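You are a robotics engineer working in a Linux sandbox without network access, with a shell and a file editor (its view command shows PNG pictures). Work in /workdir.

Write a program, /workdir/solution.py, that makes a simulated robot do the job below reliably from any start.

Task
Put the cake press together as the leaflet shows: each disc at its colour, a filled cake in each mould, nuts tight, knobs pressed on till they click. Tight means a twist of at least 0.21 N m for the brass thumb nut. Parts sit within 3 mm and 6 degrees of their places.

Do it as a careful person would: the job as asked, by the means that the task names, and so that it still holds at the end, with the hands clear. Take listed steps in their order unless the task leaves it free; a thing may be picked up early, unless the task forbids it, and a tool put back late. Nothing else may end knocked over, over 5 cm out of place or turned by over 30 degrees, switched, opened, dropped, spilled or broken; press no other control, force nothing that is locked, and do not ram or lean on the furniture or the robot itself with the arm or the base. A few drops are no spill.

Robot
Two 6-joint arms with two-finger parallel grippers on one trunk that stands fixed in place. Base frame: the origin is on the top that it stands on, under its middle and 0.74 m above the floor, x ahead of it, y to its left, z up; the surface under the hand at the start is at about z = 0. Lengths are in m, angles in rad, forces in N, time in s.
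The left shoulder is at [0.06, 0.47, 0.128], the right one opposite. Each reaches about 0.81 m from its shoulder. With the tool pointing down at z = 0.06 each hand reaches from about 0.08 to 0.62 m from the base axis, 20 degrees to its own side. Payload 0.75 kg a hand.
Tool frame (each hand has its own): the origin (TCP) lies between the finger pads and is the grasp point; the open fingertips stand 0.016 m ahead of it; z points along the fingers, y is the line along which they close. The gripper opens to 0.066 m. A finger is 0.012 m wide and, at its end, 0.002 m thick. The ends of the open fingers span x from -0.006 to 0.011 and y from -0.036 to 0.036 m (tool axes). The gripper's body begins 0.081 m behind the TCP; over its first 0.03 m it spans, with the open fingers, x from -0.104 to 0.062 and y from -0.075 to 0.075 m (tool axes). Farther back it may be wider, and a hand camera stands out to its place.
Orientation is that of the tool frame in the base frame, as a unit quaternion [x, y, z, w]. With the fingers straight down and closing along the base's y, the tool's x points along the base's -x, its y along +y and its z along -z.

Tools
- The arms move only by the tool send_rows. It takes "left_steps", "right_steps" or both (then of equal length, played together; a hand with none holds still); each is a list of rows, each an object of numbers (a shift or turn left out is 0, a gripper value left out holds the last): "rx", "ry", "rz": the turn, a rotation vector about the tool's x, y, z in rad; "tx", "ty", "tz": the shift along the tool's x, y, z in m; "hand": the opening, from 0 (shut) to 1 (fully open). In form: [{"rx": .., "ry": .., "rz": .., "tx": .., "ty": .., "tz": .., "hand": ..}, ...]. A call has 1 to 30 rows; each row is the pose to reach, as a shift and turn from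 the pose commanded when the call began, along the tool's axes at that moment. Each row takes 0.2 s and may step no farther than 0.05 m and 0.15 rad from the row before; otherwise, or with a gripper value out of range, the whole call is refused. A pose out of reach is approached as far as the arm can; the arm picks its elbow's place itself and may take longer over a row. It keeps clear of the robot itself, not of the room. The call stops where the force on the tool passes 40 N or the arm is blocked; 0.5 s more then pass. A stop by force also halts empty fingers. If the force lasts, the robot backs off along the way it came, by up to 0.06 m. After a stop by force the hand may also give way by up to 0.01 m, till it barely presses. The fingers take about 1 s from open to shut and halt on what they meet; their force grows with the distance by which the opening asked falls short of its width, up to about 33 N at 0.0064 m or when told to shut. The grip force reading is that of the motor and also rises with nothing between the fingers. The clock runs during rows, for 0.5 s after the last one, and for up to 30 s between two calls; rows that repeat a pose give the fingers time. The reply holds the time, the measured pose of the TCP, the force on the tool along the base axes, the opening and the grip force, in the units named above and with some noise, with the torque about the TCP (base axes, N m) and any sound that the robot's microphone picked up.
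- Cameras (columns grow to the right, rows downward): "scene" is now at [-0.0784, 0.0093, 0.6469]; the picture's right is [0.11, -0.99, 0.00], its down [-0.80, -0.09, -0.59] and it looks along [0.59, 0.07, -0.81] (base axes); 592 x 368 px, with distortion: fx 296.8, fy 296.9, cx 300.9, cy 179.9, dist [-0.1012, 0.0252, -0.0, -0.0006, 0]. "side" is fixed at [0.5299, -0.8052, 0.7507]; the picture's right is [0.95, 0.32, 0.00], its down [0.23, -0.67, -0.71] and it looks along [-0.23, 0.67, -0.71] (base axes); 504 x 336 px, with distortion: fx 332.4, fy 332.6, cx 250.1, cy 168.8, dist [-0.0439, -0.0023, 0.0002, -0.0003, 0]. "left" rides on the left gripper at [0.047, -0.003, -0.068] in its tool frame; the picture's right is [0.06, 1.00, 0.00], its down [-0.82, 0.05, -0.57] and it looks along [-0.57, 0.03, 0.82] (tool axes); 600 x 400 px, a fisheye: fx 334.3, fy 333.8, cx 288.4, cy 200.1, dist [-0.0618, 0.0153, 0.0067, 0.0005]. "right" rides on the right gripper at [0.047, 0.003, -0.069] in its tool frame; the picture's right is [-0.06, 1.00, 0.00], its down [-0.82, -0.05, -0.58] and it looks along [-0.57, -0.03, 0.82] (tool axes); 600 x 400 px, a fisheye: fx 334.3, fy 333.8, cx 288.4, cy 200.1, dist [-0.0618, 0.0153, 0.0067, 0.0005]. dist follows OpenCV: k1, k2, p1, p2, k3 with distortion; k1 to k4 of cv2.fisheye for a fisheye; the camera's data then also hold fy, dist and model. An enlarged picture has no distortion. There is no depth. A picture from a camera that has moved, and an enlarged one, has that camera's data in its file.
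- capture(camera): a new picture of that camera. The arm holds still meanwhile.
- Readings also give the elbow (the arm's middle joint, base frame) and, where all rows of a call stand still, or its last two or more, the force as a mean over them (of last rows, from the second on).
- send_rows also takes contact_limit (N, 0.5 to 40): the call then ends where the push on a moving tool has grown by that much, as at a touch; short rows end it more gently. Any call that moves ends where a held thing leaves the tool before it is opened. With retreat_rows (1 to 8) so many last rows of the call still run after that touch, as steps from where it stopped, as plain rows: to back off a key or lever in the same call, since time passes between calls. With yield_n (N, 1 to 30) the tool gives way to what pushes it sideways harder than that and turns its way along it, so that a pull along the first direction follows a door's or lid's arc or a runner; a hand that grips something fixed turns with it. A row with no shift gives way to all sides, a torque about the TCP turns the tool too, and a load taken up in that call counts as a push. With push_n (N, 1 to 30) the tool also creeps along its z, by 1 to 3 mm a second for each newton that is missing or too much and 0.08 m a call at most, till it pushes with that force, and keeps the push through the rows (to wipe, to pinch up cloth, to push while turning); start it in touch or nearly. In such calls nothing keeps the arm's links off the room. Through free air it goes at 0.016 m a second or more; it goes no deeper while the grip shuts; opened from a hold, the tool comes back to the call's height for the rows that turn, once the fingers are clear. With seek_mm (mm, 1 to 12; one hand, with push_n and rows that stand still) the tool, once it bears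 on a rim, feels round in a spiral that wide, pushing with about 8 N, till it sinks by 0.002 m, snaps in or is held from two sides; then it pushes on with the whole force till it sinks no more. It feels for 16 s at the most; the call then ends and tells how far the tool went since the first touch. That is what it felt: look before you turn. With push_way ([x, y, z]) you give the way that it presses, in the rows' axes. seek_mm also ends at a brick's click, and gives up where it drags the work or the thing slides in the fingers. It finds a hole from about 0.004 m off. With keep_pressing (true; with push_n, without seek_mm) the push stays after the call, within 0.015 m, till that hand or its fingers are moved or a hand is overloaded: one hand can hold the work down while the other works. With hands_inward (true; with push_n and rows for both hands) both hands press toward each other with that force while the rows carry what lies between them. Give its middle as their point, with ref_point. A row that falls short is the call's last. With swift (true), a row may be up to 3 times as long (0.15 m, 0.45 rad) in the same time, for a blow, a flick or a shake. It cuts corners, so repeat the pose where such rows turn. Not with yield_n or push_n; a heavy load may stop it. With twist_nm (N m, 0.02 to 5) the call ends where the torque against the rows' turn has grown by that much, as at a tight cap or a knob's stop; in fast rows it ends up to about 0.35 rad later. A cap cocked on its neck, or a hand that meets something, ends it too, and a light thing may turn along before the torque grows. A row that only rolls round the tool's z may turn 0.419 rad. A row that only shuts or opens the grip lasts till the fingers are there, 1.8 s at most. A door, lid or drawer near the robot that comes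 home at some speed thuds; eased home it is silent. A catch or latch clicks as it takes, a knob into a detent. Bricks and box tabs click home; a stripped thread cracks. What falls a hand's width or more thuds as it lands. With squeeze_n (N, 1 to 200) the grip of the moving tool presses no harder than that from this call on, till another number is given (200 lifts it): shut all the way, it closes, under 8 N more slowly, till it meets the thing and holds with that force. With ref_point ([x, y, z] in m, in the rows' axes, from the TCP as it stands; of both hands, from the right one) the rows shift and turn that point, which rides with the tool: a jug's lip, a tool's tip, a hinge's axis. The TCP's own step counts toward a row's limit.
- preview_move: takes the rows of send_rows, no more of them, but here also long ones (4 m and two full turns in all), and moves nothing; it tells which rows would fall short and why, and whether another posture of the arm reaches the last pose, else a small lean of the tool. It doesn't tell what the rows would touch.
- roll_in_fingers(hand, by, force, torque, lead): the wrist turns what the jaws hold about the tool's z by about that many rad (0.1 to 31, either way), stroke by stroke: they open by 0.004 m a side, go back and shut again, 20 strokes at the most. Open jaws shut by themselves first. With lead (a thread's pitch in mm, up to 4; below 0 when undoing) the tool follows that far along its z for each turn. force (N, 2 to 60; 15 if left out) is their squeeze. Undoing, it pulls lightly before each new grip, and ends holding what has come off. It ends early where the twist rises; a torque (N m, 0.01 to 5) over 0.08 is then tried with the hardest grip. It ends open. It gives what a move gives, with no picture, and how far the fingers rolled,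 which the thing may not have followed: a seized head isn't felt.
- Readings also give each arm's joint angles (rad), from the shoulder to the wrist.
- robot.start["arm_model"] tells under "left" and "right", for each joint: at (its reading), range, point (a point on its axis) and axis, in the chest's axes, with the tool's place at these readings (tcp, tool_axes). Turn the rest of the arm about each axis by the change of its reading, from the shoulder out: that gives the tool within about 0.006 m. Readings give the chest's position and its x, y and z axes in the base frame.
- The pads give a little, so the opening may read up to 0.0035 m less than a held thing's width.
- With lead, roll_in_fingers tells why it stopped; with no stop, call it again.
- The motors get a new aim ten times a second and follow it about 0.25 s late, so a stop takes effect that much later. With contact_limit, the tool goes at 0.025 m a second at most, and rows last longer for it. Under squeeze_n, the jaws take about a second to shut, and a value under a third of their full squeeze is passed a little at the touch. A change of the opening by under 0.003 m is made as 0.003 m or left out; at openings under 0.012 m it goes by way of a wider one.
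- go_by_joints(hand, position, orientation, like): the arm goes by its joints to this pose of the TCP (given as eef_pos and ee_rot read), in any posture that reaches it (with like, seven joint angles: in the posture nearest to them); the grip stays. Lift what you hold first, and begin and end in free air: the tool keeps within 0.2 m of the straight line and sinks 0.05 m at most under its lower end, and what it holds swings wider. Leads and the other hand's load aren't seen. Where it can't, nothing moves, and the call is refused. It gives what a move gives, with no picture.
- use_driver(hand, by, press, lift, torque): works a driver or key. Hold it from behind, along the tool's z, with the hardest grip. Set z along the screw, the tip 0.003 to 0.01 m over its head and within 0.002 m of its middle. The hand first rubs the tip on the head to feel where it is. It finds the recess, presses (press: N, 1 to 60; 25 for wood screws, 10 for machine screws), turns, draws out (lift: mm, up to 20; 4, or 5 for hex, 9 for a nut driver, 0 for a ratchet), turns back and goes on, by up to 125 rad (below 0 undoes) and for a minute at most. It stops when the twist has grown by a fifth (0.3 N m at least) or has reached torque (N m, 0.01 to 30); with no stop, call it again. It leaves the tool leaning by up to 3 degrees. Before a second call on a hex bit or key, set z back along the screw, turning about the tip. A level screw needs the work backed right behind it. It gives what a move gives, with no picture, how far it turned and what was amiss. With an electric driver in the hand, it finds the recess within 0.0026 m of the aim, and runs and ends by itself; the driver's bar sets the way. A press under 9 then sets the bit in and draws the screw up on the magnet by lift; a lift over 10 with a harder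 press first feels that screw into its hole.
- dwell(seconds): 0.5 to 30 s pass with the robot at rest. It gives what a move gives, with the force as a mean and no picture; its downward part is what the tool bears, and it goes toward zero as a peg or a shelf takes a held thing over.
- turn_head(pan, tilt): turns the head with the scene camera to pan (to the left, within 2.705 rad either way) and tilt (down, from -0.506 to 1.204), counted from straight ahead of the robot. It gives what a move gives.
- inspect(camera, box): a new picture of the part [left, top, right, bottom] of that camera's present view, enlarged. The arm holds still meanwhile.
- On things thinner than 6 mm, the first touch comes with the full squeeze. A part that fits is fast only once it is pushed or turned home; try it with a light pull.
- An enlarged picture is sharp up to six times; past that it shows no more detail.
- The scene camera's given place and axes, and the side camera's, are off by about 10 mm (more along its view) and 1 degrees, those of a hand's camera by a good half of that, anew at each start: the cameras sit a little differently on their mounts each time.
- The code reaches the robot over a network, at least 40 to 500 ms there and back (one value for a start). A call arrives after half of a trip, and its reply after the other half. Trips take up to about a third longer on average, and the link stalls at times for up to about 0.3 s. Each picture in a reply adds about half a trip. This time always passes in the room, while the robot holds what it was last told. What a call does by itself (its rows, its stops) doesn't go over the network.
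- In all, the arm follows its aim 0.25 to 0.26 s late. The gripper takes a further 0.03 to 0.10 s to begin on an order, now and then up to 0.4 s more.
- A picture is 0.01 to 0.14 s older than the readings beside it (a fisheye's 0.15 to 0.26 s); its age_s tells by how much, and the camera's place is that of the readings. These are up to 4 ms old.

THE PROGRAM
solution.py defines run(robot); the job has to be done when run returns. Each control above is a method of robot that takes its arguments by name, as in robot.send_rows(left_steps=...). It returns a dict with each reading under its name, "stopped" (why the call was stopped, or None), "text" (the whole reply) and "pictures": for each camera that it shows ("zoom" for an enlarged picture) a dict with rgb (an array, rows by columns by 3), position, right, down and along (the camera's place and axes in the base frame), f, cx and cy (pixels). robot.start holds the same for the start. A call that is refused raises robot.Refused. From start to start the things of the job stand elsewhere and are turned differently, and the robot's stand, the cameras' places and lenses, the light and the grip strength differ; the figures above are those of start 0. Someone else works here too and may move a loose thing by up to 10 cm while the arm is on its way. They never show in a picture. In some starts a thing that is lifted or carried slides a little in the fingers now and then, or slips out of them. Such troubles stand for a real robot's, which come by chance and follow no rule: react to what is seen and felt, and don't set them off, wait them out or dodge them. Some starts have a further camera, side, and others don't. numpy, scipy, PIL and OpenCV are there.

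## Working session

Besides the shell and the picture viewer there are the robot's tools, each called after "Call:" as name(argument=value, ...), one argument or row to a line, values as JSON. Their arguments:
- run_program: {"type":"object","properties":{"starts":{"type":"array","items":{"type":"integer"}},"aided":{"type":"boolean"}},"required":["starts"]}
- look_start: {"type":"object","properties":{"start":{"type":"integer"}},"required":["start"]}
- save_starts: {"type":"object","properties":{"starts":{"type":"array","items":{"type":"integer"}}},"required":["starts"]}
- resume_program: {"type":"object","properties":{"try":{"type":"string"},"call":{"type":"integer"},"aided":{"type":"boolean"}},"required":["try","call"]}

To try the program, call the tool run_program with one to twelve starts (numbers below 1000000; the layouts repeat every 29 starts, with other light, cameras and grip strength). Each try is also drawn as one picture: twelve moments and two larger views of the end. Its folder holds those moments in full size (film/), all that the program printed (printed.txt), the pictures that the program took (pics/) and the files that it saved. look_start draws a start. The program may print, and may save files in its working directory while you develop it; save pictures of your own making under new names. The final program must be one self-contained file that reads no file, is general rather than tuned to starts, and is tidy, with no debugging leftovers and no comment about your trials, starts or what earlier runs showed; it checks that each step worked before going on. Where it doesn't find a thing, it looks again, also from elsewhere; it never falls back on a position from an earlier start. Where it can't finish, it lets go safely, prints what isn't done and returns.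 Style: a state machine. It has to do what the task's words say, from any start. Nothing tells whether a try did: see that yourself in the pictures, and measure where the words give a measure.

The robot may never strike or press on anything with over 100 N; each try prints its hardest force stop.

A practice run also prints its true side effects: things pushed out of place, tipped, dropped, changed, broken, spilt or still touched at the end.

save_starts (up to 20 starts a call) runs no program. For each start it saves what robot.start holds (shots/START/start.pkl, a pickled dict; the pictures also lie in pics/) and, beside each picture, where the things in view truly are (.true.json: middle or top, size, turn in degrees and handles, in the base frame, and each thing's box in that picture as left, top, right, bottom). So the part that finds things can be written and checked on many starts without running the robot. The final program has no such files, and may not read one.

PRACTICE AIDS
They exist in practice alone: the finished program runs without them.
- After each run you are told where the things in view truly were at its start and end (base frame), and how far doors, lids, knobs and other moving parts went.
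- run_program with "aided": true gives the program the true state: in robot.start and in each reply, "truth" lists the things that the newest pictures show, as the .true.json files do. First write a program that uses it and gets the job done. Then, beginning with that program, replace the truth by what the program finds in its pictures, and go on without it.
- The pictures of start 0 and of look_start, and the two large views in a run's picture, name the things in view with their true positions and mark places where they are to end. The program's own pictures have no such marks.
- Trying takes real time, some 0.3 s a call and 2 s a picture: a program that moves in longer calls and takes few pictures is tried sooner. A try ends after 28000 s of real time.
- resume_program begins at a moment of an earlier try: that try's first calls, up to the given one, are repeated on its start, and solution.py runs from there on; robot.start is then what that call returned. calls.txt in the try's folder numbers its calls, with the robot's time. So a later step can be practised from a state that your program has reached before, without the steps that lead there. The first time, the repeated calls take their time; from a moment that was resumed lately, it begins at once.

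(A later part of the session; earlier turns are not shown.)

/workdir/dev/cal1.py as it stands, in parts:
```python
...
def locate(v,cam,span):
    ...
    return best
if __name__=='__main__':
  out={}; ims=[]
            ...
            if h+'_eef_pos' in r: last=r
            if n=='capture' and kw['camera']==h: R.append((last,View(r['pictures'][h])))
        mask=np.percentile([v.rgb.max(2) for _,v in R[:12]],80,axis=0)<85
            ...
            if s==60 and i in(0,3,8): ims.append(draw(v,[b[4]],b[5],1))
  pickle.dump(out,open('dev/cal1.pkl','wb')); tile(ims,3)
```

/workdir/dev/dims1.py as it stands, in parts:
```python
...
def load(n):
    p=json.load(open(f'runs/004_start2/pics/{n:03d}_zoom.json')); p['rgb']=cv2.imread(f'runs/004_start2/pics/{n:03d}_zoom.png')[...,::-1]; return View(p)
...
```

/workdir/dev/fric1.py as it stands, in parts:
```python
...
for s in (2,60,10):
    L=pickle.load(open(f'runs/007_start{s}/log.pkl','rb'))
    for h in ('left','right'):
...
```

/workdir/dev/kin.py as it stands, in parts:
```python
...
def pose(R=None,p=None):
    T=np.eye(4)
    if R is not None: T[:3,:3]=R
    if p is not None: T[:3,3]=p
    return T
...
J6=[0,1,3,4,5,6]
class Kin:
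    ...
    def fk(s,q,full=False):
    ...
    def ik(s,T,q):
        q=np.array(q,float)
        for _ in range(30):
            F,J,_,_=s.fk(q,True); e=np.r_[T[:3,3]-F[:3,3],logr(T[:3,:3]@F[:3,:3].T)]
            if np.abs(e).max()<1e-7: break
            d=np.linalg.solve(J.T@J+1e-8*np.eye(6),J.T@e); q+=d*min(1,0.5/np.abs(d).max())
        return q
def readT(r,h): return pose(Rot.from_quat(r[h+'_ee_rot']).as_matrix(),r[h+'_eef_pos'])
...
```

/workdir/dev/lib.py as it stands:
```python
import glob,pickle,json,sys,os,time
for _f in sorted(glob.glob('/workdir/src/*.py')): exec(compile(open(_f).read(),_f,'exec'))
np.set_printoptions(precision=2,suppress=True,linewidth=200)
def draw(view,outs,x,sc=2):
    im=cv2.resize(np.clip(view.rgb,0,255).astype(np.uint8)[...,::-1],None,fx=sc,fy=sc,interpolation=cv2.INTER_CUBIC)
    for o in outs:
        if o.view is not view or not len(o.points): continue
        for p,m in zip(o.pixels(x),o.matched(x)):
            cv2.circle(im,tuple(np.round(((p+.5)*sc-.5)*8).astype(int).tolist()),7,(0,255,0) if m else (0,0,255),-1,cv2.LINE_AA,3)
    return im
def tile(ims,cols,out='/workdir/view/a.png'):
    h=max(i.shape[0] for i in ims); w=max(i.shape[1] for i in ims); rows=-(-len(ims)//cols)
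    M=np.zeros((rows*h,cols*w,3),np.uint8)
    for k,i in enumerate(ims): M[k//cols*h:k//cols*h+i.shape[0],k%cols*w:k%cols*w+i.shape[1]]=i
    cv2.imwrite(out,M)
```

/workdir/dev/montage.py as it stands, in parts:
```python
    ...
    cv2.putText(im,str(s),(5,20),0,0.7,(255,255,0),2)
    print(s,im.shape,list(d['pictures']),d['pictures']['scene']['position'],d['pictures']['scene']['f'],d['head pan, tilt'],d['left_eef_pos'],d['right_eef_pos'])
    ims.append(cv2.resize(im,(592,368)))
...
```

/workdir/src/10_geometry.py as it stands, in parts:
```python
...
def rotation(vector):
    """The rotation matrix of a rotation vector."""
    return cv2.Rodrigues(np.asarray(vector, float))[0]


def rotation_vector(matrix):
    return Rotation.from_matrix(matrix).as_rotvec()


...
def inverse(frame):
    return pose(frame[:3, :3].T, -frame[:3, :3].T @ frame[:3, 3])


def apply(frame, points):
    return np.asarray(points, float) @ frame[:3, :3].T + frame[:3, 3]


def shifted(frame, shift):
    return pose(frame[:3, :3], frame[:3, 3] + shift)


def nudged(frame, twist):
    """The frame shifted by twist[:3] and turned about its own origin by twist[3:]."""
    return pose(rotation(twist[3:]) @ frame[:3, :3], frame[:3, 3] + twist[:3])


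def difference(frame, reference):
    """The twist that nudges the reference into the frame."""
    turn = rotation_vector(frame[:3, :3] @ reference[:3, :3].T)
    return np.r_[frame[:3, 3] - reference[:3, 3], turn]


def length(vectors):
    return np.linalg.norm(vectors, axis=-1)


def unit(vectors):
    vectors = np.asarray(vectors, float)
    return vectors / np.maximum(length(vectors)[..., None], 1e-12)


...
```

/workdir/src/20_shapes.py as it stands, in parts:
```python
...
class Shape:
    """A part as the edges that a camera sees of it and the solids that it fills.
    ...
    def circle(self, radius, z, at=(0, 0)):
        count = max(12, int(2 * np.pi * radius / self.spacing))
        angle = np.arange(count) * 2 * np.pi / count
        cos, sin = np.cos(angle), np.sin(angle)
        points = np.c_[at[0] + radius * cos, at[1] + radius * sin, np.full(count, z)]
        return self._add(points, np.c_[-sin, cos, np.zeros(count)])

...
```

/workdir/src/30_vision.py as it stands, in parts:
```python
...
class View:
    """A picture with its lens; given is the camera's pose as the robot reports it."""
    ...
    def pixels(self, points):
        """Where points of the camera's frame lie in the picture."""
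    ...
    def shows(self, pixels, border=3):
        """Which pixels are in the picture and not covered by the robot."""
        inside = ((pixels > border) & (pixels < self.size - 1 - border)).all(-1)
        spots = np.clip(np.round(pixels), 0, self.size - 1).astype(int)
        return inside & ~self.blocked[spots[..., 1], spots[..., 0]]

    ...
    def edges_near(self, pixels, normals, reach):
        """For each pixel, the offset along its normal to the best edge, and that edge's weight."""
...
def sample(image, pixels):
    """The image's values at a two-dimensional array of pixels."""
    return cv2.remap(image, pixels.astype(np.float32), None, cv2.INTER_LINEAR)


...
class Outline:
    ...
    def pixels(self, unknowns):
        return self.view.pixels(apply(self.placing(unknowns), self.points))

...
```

View /workdir/view/a.png

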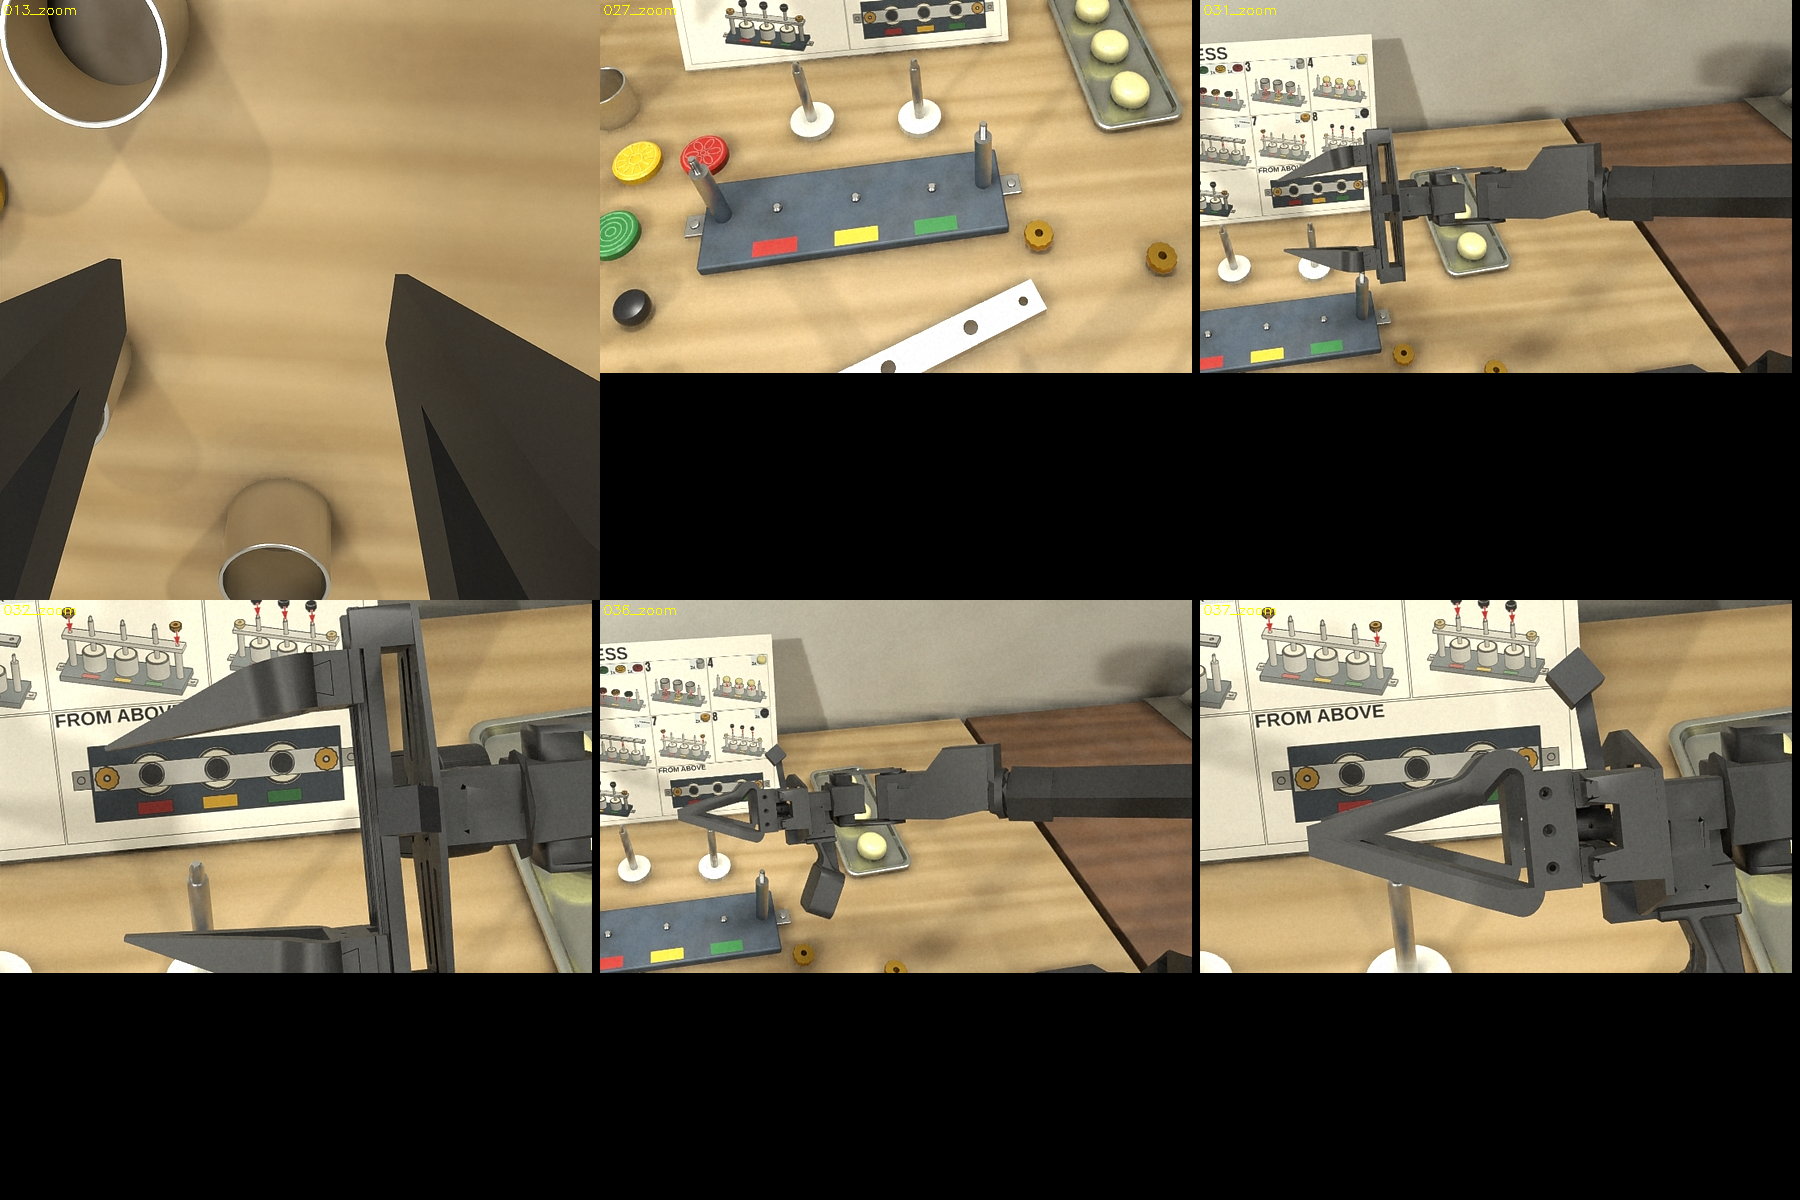

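```bash
cd /workdir
cat > dev/grip1.py <<'E'
from cal1 import *
import kin
out=pickle.load(open('dev/cal1.pkl','rb'))
def calib(k):
    E=out[k]; M0=inverse(E[0]['T'])@E[0]['given']; K=E[0]['K']
    def tool(x,q):
        T,J,P,A=K.fk(q,True); lever=np.cross(A,T[:3,3]-P)[:,2]
        return pose(None,P[1])@nudged(np.eye(4),x[18:24])@pose(None,-P[1])@K.fk(q+x[6:12]+x[12:18]*lever/.4)
    sp=np.r_[[.005]*3,[.01]*3,[.03]*6,[.003]*6,[.001]*3,[.002]*3]
    s=least_squares(lambda x:np.r_[(np.array([difference(e['cam'],tool(x,e['q'])@nudged(M0,x[:6])) for e in E])/[.0005,.0005,.0005,.002,.002,.002]).ravel(),x/sp],np.zeros(24),max_nfev=5)
    return K,(lambda q:tool(s.x,q)),nudged(M0,s.x[:6])
if __name__=='__main__':
    K,tool,M=calib((2,'right'))
    L=pickle.load(open('runs/007_start2/log.pkl','rb')); Z=[];last=None
    for n,kw,r in L:
        if 'right_eef_pos' in r: last=r
        if n=='inspect' and kw['camera']=='scene': Z.append((View(r['pictures']['zoom']),last))
    b=locate(Z[0][0],Z[0][0].given,3); print(b[:2],difference(b[2],Z[0][0].given)*1000); cam=b[2]; ims=[]
    for k,ax,fix,sc,zr,ar in ((2,1,(0,.002),6,(25,-125),(-75,25)),(4,0,(1,.034),6,(25,-125),(70,-30)),(1,1,(0,.01),2,(25,-425),(-90,90)),(3,0,(1,0),2,(25,-425),(75,-125))):
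        v,r=Z[k]; T=tool(K.ik(readT(r,'right'),np.array(r['right_joint angles'])[J6])); eye=apply(inverse(T),cam[:3,3]); print(eye)
        zz=np.linspace(*zr,abs(zr[0]-zr[1])*sc+1); aa=np.linspace(*ar,abs(ar[0]-ar[1])*sc+1)
        P=np.zeros((len(aa),len(zz),3)); P[...,2]=zz*MM; P[...,ax]=aa[:,None]*MM; P[...,fix[0]]=fix[1]*np.sign(eye[fix[0]])
        im=np.clip(sample(v.rgb,v.pixels(apply(inverse(cam)@T,P)))*1.2,0,255).astype(np.uint8)[...,::-1].copy(); st=10 if sc>3 else 50
        for i,z in enumerate(zz):
            if abs(z/st-round(z/st))<1e-6: im[::3,i]=(0,255,0); cv2.putText(im,str(round(z)),(i+2,12),0,.45,(0,0,255),1)
        for i,z in enumerate(aa):
            if abs(z/st-round(z/st))<1e-6: im[i,::3]=(0,255,0); cv2.putText(im,str(round(z)),(2,i-2),0,.45,(0,0,255),1)
        ims.append(im)
    cv2.imwrite('view/a.png',np.vstack([np.hstack(ims[:2]),np.hstack([np.pad(ims[2],((0,40),(0,0),(0,0))),ims[3]])]))
E
python3 dev/grip1.py
```

```text
(np.int64(1842), np.float64(0.8946090335114133)) [-10.54  -2.18  -6.8   -3.18   8.52  -0.75]
[ 0.48  0.02 -0.02]
[ 0.02 -0.48 -0.02]
[ 0.48  0.02 -0.02]
[ 0.02 -0.48 -0.02]
```

View /workdir/view/a.png

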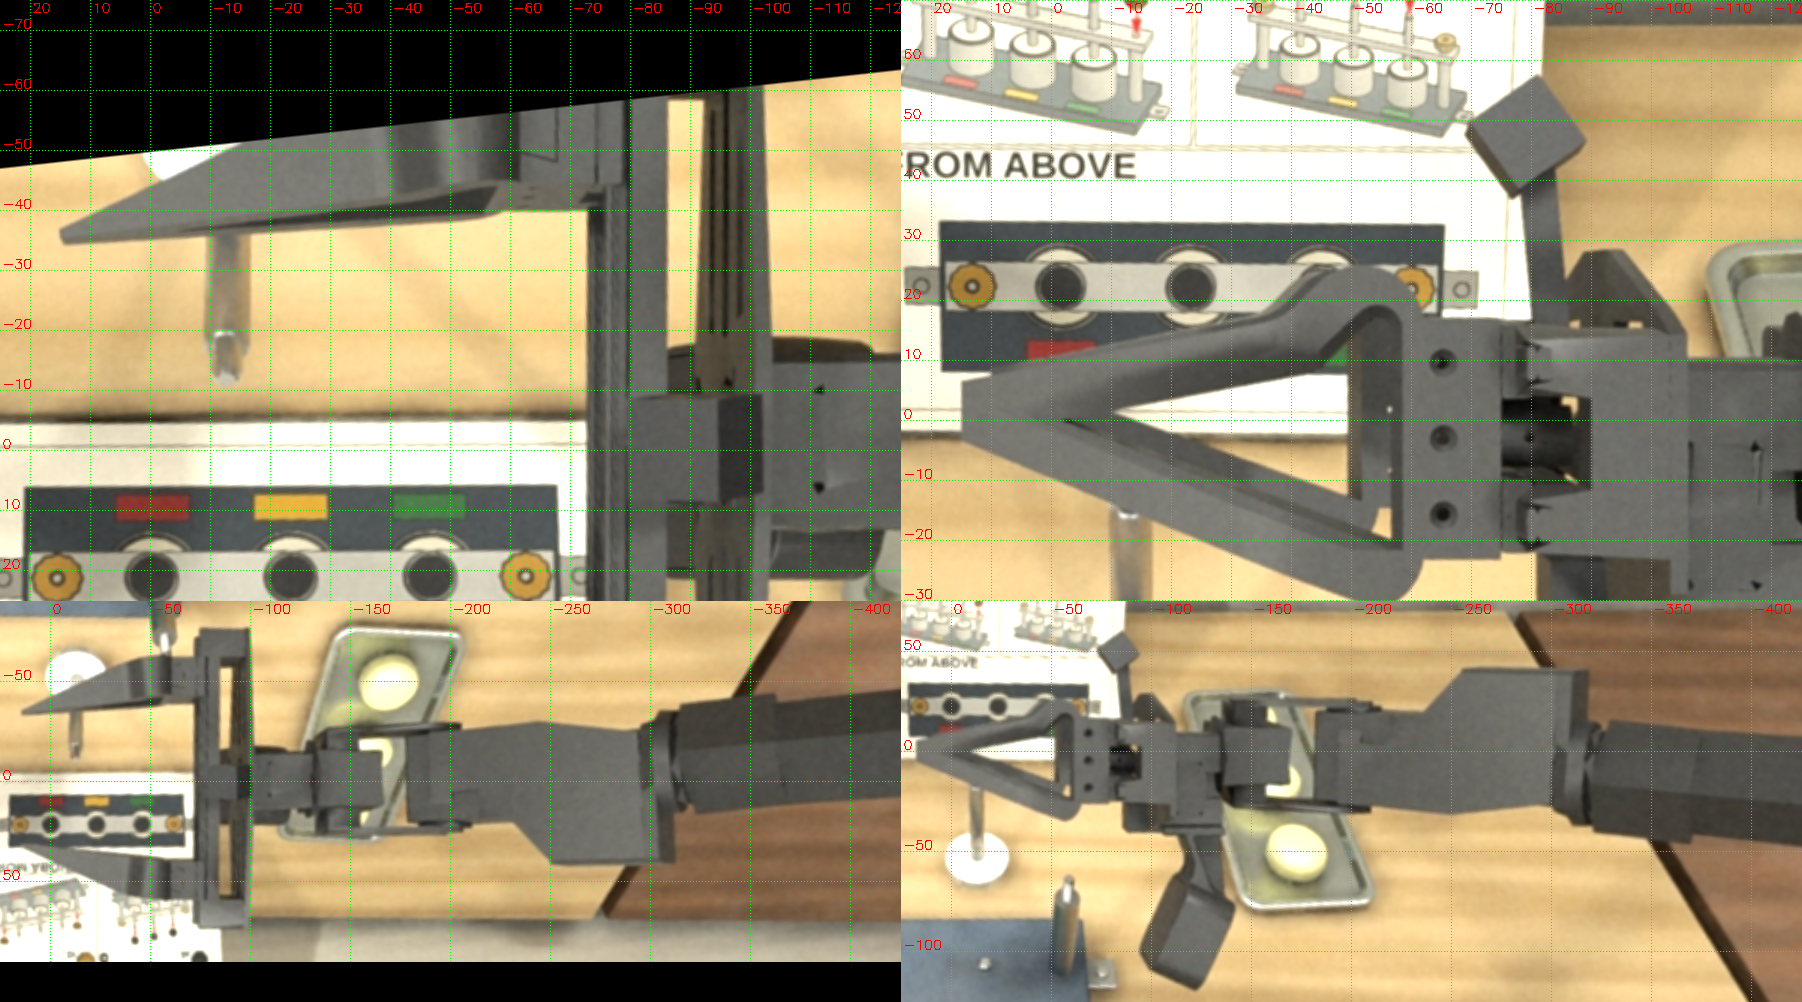

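```bash
cd /workdir
cat > dev/grip2.py <<'E'
from grip1 import *
F0=np.array([[12,27,-36],[6.7,2.3,14.7],[6.7,0.3,14.7],[-3,0.3,14.7],[-24,4.2,-37]],float)
def finger(F,w):
    P=[];T=[]
    for s in (-1,1):
        G=F*MM; G=G+[0,w/2,0]; G=G*[1,s,1]
        for a,b,n in ((0,1,40),(1,2,2),(2,3,8),(3,4,60)):
            t=(np.arange(n)[:,None]+1)/(n+1); P.append(G[a]+t*(G[b]-G[a])); T.append(np.tile(unit(G[b]-G[a]),(n,1)))
    return np.vstack(P),np.vstack(T)
data=[];M=[]
for s in (2,60):
    L=pickle.load(open(f'runs/007_start{s}/log.pkl','rb'))
    for h in ('left','right'):
        M.append(calib((s,h))[2])
        for n,kw,r in L:
            if h+'_eef_pos' in r: w=r[h+'_gripper_width']
            if n in('capture',) and kw['camera']==h and w>.005: data.append((len(M)-1,View(list(r['pictures'].values())[0]),w))
x=np.zeros(24+15); sp=np.r_[np.tile([.0003,.0003,.001,.001,.001,.015],4),[.004,.004,.0001]+[.001]*9+[.003,.003,.0001]]
def px(x,k,v,w,e=0):
    P,T=finger(F0+x[24:].reshape(5,3)/MM,w); return v.pixels(apply(inverse(nudged(np.eye(4),x[6*k:6*k+6])@M[k]),P+e*T))
for reach in (14,12,10,8,6,4,3,2,2,2):
    A=[];b=[];W=[]
    for k,v,w in data:
        p=px(x,k,v,w); n=unit(px(x,k,v,w,1e-5)-p)[:,::-1]*(1,-1); o,wt=v.edges_near(p,n,reach)
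        A.append(np.array([((px(x+1e-6*e,k,v,w)-p)*n).sum(1)/1e-6 for e in np.eye(len(x))]).T); b.append(o); W.append(wt*v.shows(p))
    A,b,W=np.vstack(A),np.hstack(b),np.hstack(W); st=0*x
    for sc in np.array([1,.6,.4,.3])*reach:
        t=W/(1+((b-A@st)/sc)**2)**2; H=A.T*t@A+np.diag(sp**-2); st=np.linalg.solve(H,A.T*t@b-x/sp**2)
    x+=st; print(reach,'%.2f'%np.median(np.abs(b[W>.2])),end='; ')
print(); print(x[:24].reshape(4,6)*1000); print(F0+x[24:].reshape(5,3)/MM)
print([round(float(np.sqrt(np.mean(np.minimum(np.abs(r),1)**2))),2) for r in b.reshape(len(data),-1)])
ims=[]
for k,v,w in (data[0],data[6],data[11],data[13]):
    im=np.clip(v.rgb*1.5,0,255).astype(np.uint8)[...,::-1].copy()
    for p in px(x,k,v,w): cv2.circle(im,tuple(np.round(p*8).astype(int).tolist()),6,(0,255,0),-1,cv2.LINE_AA,3)
    ims.append(im[90:])
tile(ims,2)
E
python3 dev/grip2.py
```

```text
14 4.93; 12 0.41; 10 0.21; 8 0.20; 6 0.12; 4 0.10; 3 0.10; 2 0.11; 2 0.10; 2 0.10; 
[[-0.11 -0.38 -0.36 -1.21 -0.06 -0.39]
 [-0.24 -0.14 -1.2   0.92  0.32 -0.68]
 [-0.18 -0.46  0.3  -0.99 -0.42 -2.89]
 [ 0.06  0.01 -1.79  1.27  0.13 -2.18]]
[[ 18.51  24.77 -36.  ]
 [  8.26   1.92  15.61]
 [  8.31   0.02  15.89]
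 [ -1.67  -0.04  15.75]
 [-20.62   5.27 -37.  ]]
[0.2, 0.23, 0.26, 0.24, 0.18, 0.27, 0.26, 0.24, 0.18, 0.16, 0.15, 0.18, 0.18, 0.23, 0.24, 0.26]
```

View /workdir/view/a.png

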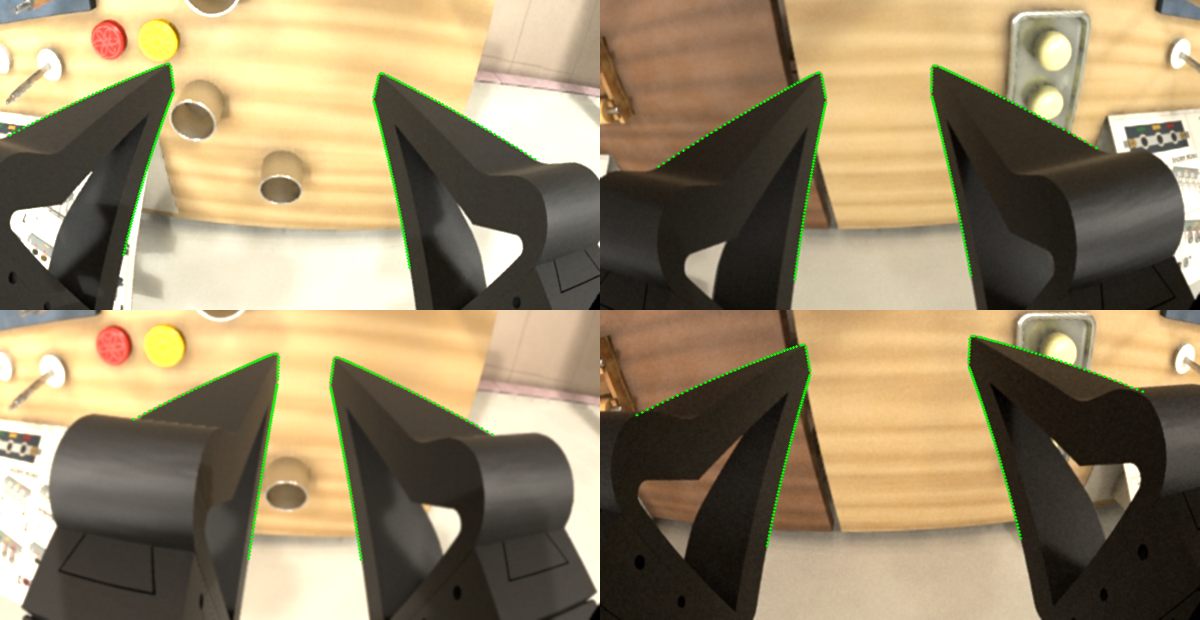

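```bash
cd /workdir
cat > src/40_arm.py <<'E'
# ---------------------------------------------------------------------------
# The arms
# ---------------------------------------------------------------------------

UPPER_ARM = np.array([0.05955, 0.0, 0.3])
FOREARM = 0.3
HAND = 0.1997
REACH = 0.598
JOINT_LOW = np.array([-3.0, -1.75, 0.1, -3.0, 0.25, -2.98])
JOINT_HIGH = np.array([3.0, 1.19, 3.05, 3.0, 2.15, 2.98])
SIDEWAYS = np.array([0.0, 1.0, 0.0])
JOINT_AXES = np.array([UP, SIDEWAYS, SIDEWAYS, UP, SIDEWAYS, UP])
LINKS = np.array([0 * UP, UPPER_ARM, FOREARM * UP, 0 * UP, 0 * UP, HAND * UP])
SOFTNESS = np.array([8.0, 2.8, 1.4, 8.0, 7.0, 20.0]) * 1e-3       # rad for each N m
PLAY = np.array([3.5, 11.0, 9.0, 3.0, 4.0, 4.5]) * 1e-3            # rad lost to friction
PLAY_UNDER_LOAD = np.array([0.0, 1.2, 0.0, 0.0, 0.0, 0.0]) * 1e-3  # more rad for each N m
FULL_OPENING = 0.066
ROW_KEYS = ("tx", "ty", "tz", "rx", "ry", "rz")


def joint_frames(joints):
    """The frames of the six joints and of the tool, from the shoulder."""
    frames, frame = [], np.eye(4)
    for angle, axis, link in zip(joints, JOINT_AXES, LINKS):
        frames.append(frame @ pose(rotation(angle * axis)))
        frame = frames[-1] @ pose(place=link)
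    return np.array(frames + [frame])


def joints_at(tool):
    """The joint angles, elbow up, for a tool pose from the shoulder."""
    x, y, z = tool[:3, 3] - HAND * tool[:3, 2]
    upper, span = length(UPPER_ARM), np.sqrt(x * x + y * y + z * z)
    crook = np.arctan2(UPPER_ARM[0], UPPER_ARM[2])
    bend = np.arccos(np.clip((span ** 2 - upper ** 2 - FOREARM ** 2) / (2 * upper * FOREARM), -1, 1))
    raised = np.arctan2(FOREARM * np.sin(bend), upper + FOREARM * np.cos(bend))
    waist = np.arctan2(y, x)
    shoulder = np.arctan2(np.hypot(x, y), z) - raised - crook
    elbow = bend + crook
    rest = (rotation(waist * UP) @ rotation((shoulder + elbow) * SIDEWAYS)).T @ tool[:3, :3]
    return np.array([waist, shoulder, elbow, np.arctan2(rest[1, 2], rest[0, 2]),
                     np.arccos(np.clip(rest[2, 2], -1, 1)), np.arctan2(rest[2, 1], -rest[2, 0])])


def jacobian(joints):
    frames = joint_frames(joints)
    axes = np.einsum("nij,nj->ni", frames[:6, :3, :3], JOINT_AXES)
    return np.vstack([np.cross(axes, frames[6, :3, 3] - frames[:6, :3, 3]).T, axes.T])


def gravity_torques(joints, load):
    """What the links' weight and a load at the tool (kg) ask of each joint."""
    frames = joint_frames(joints)
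    places = frames[:, :3, 3]
    axes = np.einsum("nij,nj->ni", frames[:6, :3, :3], JOINT_AXES)
    masses = ((0.8, 0.7 * places[2], 2),
              (0.74, places[2] + 0.63 * (places[4] - places[2]), 3),
              (0.9, apply(frames[6], [-0.012, 0, -0.1]), 6),
              (load, places[6], 6))
    torques = np.zeros(6)
    for mass, centre, count in masses:
        torques[:count] -= 9.81 * mass * np.cross(axes, centre - places[:6])[:count, 2]
    return torques


E
cat > solution.py <<'E'
import sys; sys.path.insert(0,'/workdir/dev')
from lib import *
LOG=[]
def run(robot):
    def call(name,note=None,**kw):
        r=getattr(robot,name)(**kw); LOG.append((name,dict(kw,note=note),r))
        if r['stopped']: print(r['stopped'])
        return r
    H=('left','right'); SH={'left':pose(place=[.06,.47,.128]),'right':pose(place=[.06,-.47,.128])}; DOWN=np.diag([-1.,1,-1])
    LOG.append(('start',{},robot.start)); cmd={}
    def rq(r,h): return joints_at(inverse(SH[h])@pose(Rotation.from_quat(r[h+'_ee_rot']).as_matrix(),r[h+'_eef_pos']))
    for h,sg in zip(H,(1,-1)):
        cmd[h]=pose(DOWN,[0.22,sg*.03,.16]); T=SH[h]@cmd[h]
        r=call('go_by_joints',hand=h,position=T[:3,3].tolist(),orientation=[0,1,0,0])
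    r=call('turn_head',pan=0,tilt=1.09)
    call('capture',camera='scene')
    for j in range(3):
        for i in range(3): call('inspect',camera='scene',box=[188*i,117*j,188*i+216,117*j+134])
    if 'side' in robot.start['pictures']:
        v=View(robot.start['pictures']['side'])
        for X in ([0,0,.15],[.06,-.47,.1],[.6,0,.12]):
            u=v.pixels(apply(inverse(v.given),X)); call('inspect',camera='side',box=np.clip(np.r_[u-[105,70],u+[105,70]],0,[504,336]*2).astype(int).tolist())
    def send(aims,note):
        kw={}
        for h in H:
            rows=[]
            for a in aims[h]:
                T=joint_frames(a)[6]; D=inverse(cmd[h])@T; rows.append(dict(zip(ROW_KEYS,np.r_[D[:3,3],rotation_vector(D[:3,:3])].tolist())))
            kw[h+'_steps']=rows; cmd[h]=T
        return call('send_rows',note=note,**kw)
    trim={h:np.zeros((2,6)) for h in H}
    def aim(h,q,s):
        G=gravity_torques(q,0); t=trim[h]
        return q-SOFTNESS*G+t.mean(0)+s*(PLAY+PLAY_UNDER_LOAD*np.abs(G)+(t[1]-t[0])/2)
    rng=np.random.default_rng(int(robot.start['left_eef_pos'][0]*1e4))
    for i in range(14):
        tgt={};TT={}
        for h,sg in zip(H,(1,-1)):
            if i%2==0:
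                rad=rng.uniform(.3,.6); az=-sg*rng.uniform(-.1,.3); tilt=np.clip((rad-.46)*5,0,.7)+rng.uniform(0,.15)
                TT[h]=pose(rotation([0,0,az+rng.uniform(-.5,.5)])@rotation([0,-tilt,0])@rotation([0,0,rng.uniform(-1,1)])@DOWN,[rad*np.cos(az),rad*np.sin(az),.07])
            else: TT[h]=shifted(old[h],[0,0,-.03])
            tgt[h]=joints_at(TT[h])
        old=TT
        for it in range(6):
            q={h:rq(r,h) for h in H}; n=min(int(np.sqrt(max(np.abs(tgt[h]-q[h]).max() for h in H))*20)+1,27); aims={};S={}
            for h in H:
                d=tgt[h]-q[h]
                if it:
                    e=difference(TT[h],joint_frames(q[h])[6]); e[3:]*=np.abs(e[3:])>.004; d=np.linalg.solve(jacobian(q[h]),e)
                s=np.sign(d)*(np.abs(d)>np.array([.5,.8,.8,1.2,1.2,2])*1e-3); d=d*np.abs(s); S[h]=(q[h],d,s,trim[h].copy(),TT[h])
                f=np.arange(1,n+1)/n; f=f*f*(3-2*f)
                aims[h]=[aim(h,q[h]+a*d,s) for a in f]+[aim(h,q[h]+d,s),aim(h,q[h]+d,0*s)]
            r=send(aims,(i,it,S))
            for h in H:
                q0,d,s,_,_=S[h]; e=q0+d-rq(r,h)
                for j in range(6):
                    if s[j] and it: trim[h][int(s[j]>0),j]+=.4*e[j]
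    pickle.dump(LOG,open('log.pkl','wb'))
E
cat > dev/fric2.py <<'E'
from lib import *
np.set_printoptions(precision=1)
SH={'left':pose(place=[.06,.47,.128]),'right':pose(place=[.06,-.47,.128])}
E=[];R=[]
for f in sorted(glob.glob(f'runs/{sys.argv[1]}_*/log.pkl')):
    L=pickle.load(open(f,'rb'))
    for h in SH:
        for n,kw,r in L:
            if n=='send_rows' and kw['note']:
                i,it,S=kw['note']; q0,d,s,trim,TT=S[h]; T=inverse(SH[h])@pose(Rotation.from_quat(r[h+'_ee_rot']).as_matrix(),r[h+'_eef_pos'])
                e=difference(T,TT); Rz=rotation(-q0[0]*UP); E.append(np.r_[i%2,it,Rz@e[:3]*1000,Rz@e[3:]*1000]); R.append((it,d*1000,(joints_at(T)-q0)*1000))
        print(f[5:-8],h,'centre',trim.mean(0)*1000,'play',(trim[1]-trim[0])*500)
E=np.array(E)
for k in (0,1):
    for it in range(6): e=E[(E[:,0]==k)&(E[:,1]==it),2:]; print(k,it,np.sqrt((e**2).mean(0)),'mean',e.mean(0),'ok %.2f'%np.mean((np.hypot(e[:,0],e[:,1])<.5)&(np.abs(e[:,2])<1)))
for j in range(6):
    d=np.array([r[1][j] for r in R if r[0]]); a=np.array([r[2][j] for r in R if r[0]]); o=[]
    for lo,hi in ((-1,0),(0,1),(1,2),(2,4),(4,30)):
        m=(np.abs(d)>lo)&(np.abs(d)<=hi); x=a[m]*np.where(d[m]<0,-1,1)
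        if m.any(): o.append('%.1f->%.1f+-%.1f(%d)'%(np.abs(d[m]).mean(),x.mean(),x.std(),m.sum()))
    print(j,*o)
E
```

```text
(no output)
```

Call:
run_program(
  starts=[9,13,21,24],
)

```text
start 9: the program ran to its end; ended at 158 s after 100 calls; force stops 0; side effects: none; picture: runs/008_start9/film.png
truly, at the start (base frame, m): red pattern disc middle [0.437, 0.253, 0.007], turned -20.0 degrees; tall ring mould middle [0.288, 0.403, 0.025], turned 11.0 degrees; filled cake middle [0.237, -0.349, 0.017], turned -99.0 degrees; plunger middle [0.151, 0.045, 0.057], turned -93.0 degrees; yellow pattern disc middle [0.52, 0.303, 0.007], turned -67.0 degrees; tall ring mould middle [0.406, 0.337, 0.025], turned -92.0 degrees; filled cake middle [0.311, -0.362, 0.017], turned -29.0 degrees; plunger middle [0.445, -0.226, 0.057], turned -93.0 degrees; green pattern disc middle [0.322, 0.254, 0.007], turned -40.0 degrees; tall ring mould middle [0.416, 0.455, 0.025], turned -64.0 degrees; filled cake middle [0.385, -0.374, 0.017], turned 41.0 degrees; plunger middle [0.498, -0.307, 0.057], turned -77.0 degrees; guide bar middle [0.425, 0.011, 0.006], turned -78.0 degrees; black knob middle [0.167, 0.211, 0.014], turned -102.0 degrees; black knob middle [0.089, 0.25, 0.014], turned 114.0 degrees; black knob middle [0.168, 0.36, 0.014], turned -98.0 degrees
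truly, at the end (base frame, m): red pattern disc middle [0.437, 0.253, 0.007], turned -20.0 degrees; tall ring mould middle [0.288, 0.403, 0.025], turned 11.0 degrees; filled cake middle [0.237, -0.349, 0.017], turned -99.0 degrees; plunger middle [0.151, 0.045, 0.057], turned -93.0 degrees; yellow pattern disc middle [0.52, 0.303, 0.007], turned -67.0 degrees; tall ring mould middle [0.406, 0.337, 0.025], turned -92.0 degrees; filled cake middle [0.311, -0.362, 0.017], turned -29.0 degrees; plunger middle [0.445, -0.226, 0.057], turned -93.0 degrees; green pattern disc middle [0.322, 0.254, 0.007], turned -40.0 degrees; tall ring mould middle [0.416, 0.455, 0.025], turned -64.0 degrees; filled cake middle [0.385, -0.374, 0.017], turned 41.0 degrees; plunger middle [0.498, -0.307, 0.057], turned -77.0 degrees; guide bar middle [0.425, 0.011, 0.006], turned -78.0 degrees; black knob middle [0.167, 0.211, 0.014], turned -102.0 degrees; black knob middle [0.089, 0.25, 0.014], turned 114.0 degrees; black knob middle [0.168, 0.36, 0.014], turned -98.0 degrees

start 13: the program ran to its end; ended at 182 s after 100 calls; force stops 0; side effects: none; picture: runs/008_start13/film.png
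truly, at the start (base frame, m): red pattern disc middle [0.41, 0.069, 0.007], turned 155.0 degrees; tall ring mould middle [0.304, 0.312, 0.025], turned -82.0 degrees; filled cake middle [0.365, -0.332, 0.017], turned -113.0 degrees; plunger middle [0.023, -0.306, 0.057], turned -86.0 degrees; yellow pattern disc middle [0.391, 0.206, 0.007], turned 120.0 degrees; tall ring mould middle [0.385, 0.331, 0.025], turned -93.0 degrees; filled cake middle [0.434, -0.361, 0.017], turned -43.0 degrees; plunger middle [0.165, -0.267, 0.057], turned 148.0 degrees; green pattern disc middle [0.308, 0.208, 0.007], turned -80.0 degrees; tall ring mould middle [0.493, 0.327, 0.025], turned -110.0 degrees; filled cake middle [0.503, -0.391, 0.017], turned 27.0 degrees; plunger middle [0.443, -0.117, 0.057], turned 179.0 degrees; guide bar middle [0.155, -0.002, 0.006], turned 100.0 degrees; black knob middle [0.164, 0.203, 0.014], turned -173.0 degrees; black knob middle [0.22, 0.225, 0.014], turned 55.0 degrees; black knob middle [0.089, 0.306, 0.014], turned -115.0 degrees
truly, at the end (base frame, m): red pattern disc middle [0.41, 0.069, 0.007], turned 155.0 degrees; tall ring mould middle [0.304, 0.312, 0.025], turned -82.0 degrees; filled cake middle [0.365, -0.332, 0.017], turned -113.0 degrees; plunger middle [0.023, -0.306, 0.057], turned -86.0 degrees; yellow pattern disc middle [0.391, 0.206, 0.007], turned 120.0 degrees; tall ring mould middle [0.385, 0.331, 0.025], turned -93.0 degrees; filled cake middle [0.434, -0.361, 0.017], turned -43.0 degrees; plunger middle [0.165, -0.267, 0.057], turned 148.0 degrees; green pattern disc middle [0.308, 0.208, 0.007], turned -80.0 degrees; tall ring mould middle [0.493, 0.327, 0.025], turned -110.0 degrees; filled cake middle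 [0.503, -0.391, 0.017], turned 27.0 degrees; plunger middle [0.443, -0.117, 0.057], turned 179.0 degrees; guide bar middle [0.155, -0.002, 0.006], turned 100.0 degrees; black knob middle [0.164, 0.203, 0.014], turned -173.0 degrees; black knob middle [0.22, 0.225, 0.014], turned 55.0 degrees; black knob middle [0.089, 0.306, 0.014], turned -115.0 degrees

start 21: the program ran to its end; ended at 166 s after 100 calls; force stops 0; side effects: none; picture: runs/008_start21/film.png
truly, at the start (base frame, m): red pattern disc middle [0.281, 0.292, 0.007], turned -97.0 degrees; tall ring mould middle [0.169, 0.365, 0.025], turned -61.0 degrees; filled cake middle [0.293, -0.527, 0.017], turned -73.0 degrees; plunger middle [0.034, -0.312, 0.057], turned 112.0 degrees; yellow pattern disc middle [0.371, 0.236, 0.007], turned -31.0 degrees; tall ring mould middle [0.444, 0.385, 0.025], turned 166.0 degrees; filled cake middle [0.364, -0.505, 0.017], turned -3.0 degrees; plunger middle [0.451, -0.165, 0.057], turned -90.0 degrees; green pattern disc middle [0.351, 0.129, 0.007], turned -103.0 degrees; tall ring mould middle [0.53, 0.281, 0.025], turned 140.0 degrees; filled cake middle [0.436, -0.483, 0.017], turned 67.0 degrees; plunger middle [0.44, -0.028, 0.057], turned 180.0 degrees; guide bar middle [0.148, -0.06, 0.006], turned -70.0 degrees; black knob middle [0.246, 0.127, 0.014], turned -76.0 degrees; black knob middle [0.183, 0.135, 0.014], turned -126.0 degrees; black knob middle [0.039, 0.215, 0.014], turned -112.0 degrees
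truly, at the end (base frame, m): red pattern disc middle [0.281, 0.292, 0.007], turned -97.0 degrees; tall ring mould middle [0.169, 0.365, 0.025], turned -61.0 degrees; filled cake middle [0.293, -0.527, 0.017], turned -73.0 degrees; plunger middle [0.034, -0.312, 0.057], turned 112.0 degrees; yellow pattern disc middle [0.371, 0.236, 0.007], turned -31.0 degrees; tall ring mould middle [0.444, 0.385, 0.025], turned 166.0 degrees; filled cake middle [0.364, -0.505, 0.017], turned -3.0 degrees; plunger middle [0.451, -0.165, 0.057], turned -90.0 degrees; green pattern disc middle [0.351, 0.129, 0.007], turned -103.0 degrees; tall ring mould middle [0.53, 0.281, 0.025], turned 140.0 degrees; filled cake middle [0.436, -0.483, 0.017], turned 67.0 degrees; plunger middle [0.44, -0.028, 0.057], turned 180.0 degrees; guide bar middle [0.148, -0.06, 0.006], turned -70.0 degrees; black knob middle [0.246, 0.127, 0.014], turned -76.0 degrees; black knob middle [0.183, 0.135, 0.014], turned -126.0 degrees; black knob middle [0.039, 0.215, 0.014], turned -112.0 degrees

start 24: the program crashed; ended at 10 s after 15 calls; force stops 0; side effects: none; picture: runs/008_start24/film.png
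truly, at the start (base frame, m): red pattern disc middle [0.367, 0.31, 0.007], turned 30.0 degrees; tall ring mould middle [0.284, 0.435, 0.025], turned -69.0 degrees; filled cake middle [0.408, -0.277, 0.017], turned -124.0 degrees; plunger middle [0.419, 0.024, 0.057], turned 57.0 degrees; yellow pattern disc middle [0.438, 0.184, 0.007], turned 91.0 degrees; tall ring mould middle [0.372, 0.413, 0.025], turned -86.0 degrees; filled cake middle [0.47, -0.32, 0.017], turned -54.0 degrees; plunger middle [0.126, -0.308, 0.057], turned 80.0 degrees; green pattern disc middle [0.247, 0.353, 0.007], turned -97.0 degrees; tall ring mould middle [0.536, 0.346, 0.025], turned -96.0 degrees; filled cake middle [0.532, -0.362, 0.017], turned 16.0 degrees; plunger middle [0.424, -0.096, 0.057], turned -22.0 degrees; guide bar middle [0.208, 0.065, 0.006], turned -90.0 degrees; black knob middle [0.21, 0.257, 0.014], turned -90.0 degrees; black knob middle [0.081, 0.176, 0.014], turned -170.0 degrees; black knob middle [0.07, 0.304, 0.014], turned 89.0 degrees
truly, at the end (base frame, m): red pattern disc middle [0.367, 0.31, 0.007], turned 30.0 degrees; tall ring mould middle [0.284, 0.435, 0.025], turned -69.0 degrees; filled cake middle [0.408, -0.277, 0.017], turned -124.0 degrees; plunger middle [0.419, 0.024, 0.057], turned 57.0 degrees; yellow pattern disc middle [0.438, 0.184, 0.007], turned 91.0 degrees; tall ring mould middle [0.372, 0.413, 0.025], turned -86.0 degrees; filled cake middle [0.47, -0.32, 0.017], turned -54.0 degrees; plunger middle [0.126, -0.308, 0.057], turned 80.0 degrees; green pattern disc middle [0.247, 0.353, 0.007], turned -97.0 degrees; tall ring mould middle [0.536, 0.346, 0.025], turned -96.0 degrees; filled cake middle [0.532, -0.362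, 0.017], turned 16.0 degrees; plunger middle [0.424, -0.096, 0.057], turned -22.0 degrees; guide bar middle [0.208, 0.065, 0.006], turned -90.0 degrees; black knob middle [0.21, 0.257, 0.014], turned -90.0 degrees; black knob middle [0.081, 0.176, 0.014], turned -170.0 degrees; black knob middle [0.07, 0.304, 0.014], turned 89.0 degrees
Traceback (most recent call last):
  File "solution.py", line 22, in run
    u=v.pixels(apply(inverse(v.given),X)); call('inspect',camera='side',box=np.clip(np.r_[u-[105,70],u+[105,70]],0,[504,336]*2).astype(int).tolist())
                                           ~~~~^^^^^^^^^^^^^^^^^^^^^^^^^^^^^^^^^^^^^^^^^^^^^^^^^^^^^^^^^^^^^^^^^^^^^^^^^^^^^^^^^^^^^^^^^^^^^^^^^^^^^^
  File "solution.py", line 6, in call
    r=getattr(robot,name)(**kw); LOG.append((name,dict(kw,note=note),r))
Refused: the box must be [left, top, right, bottom]
```

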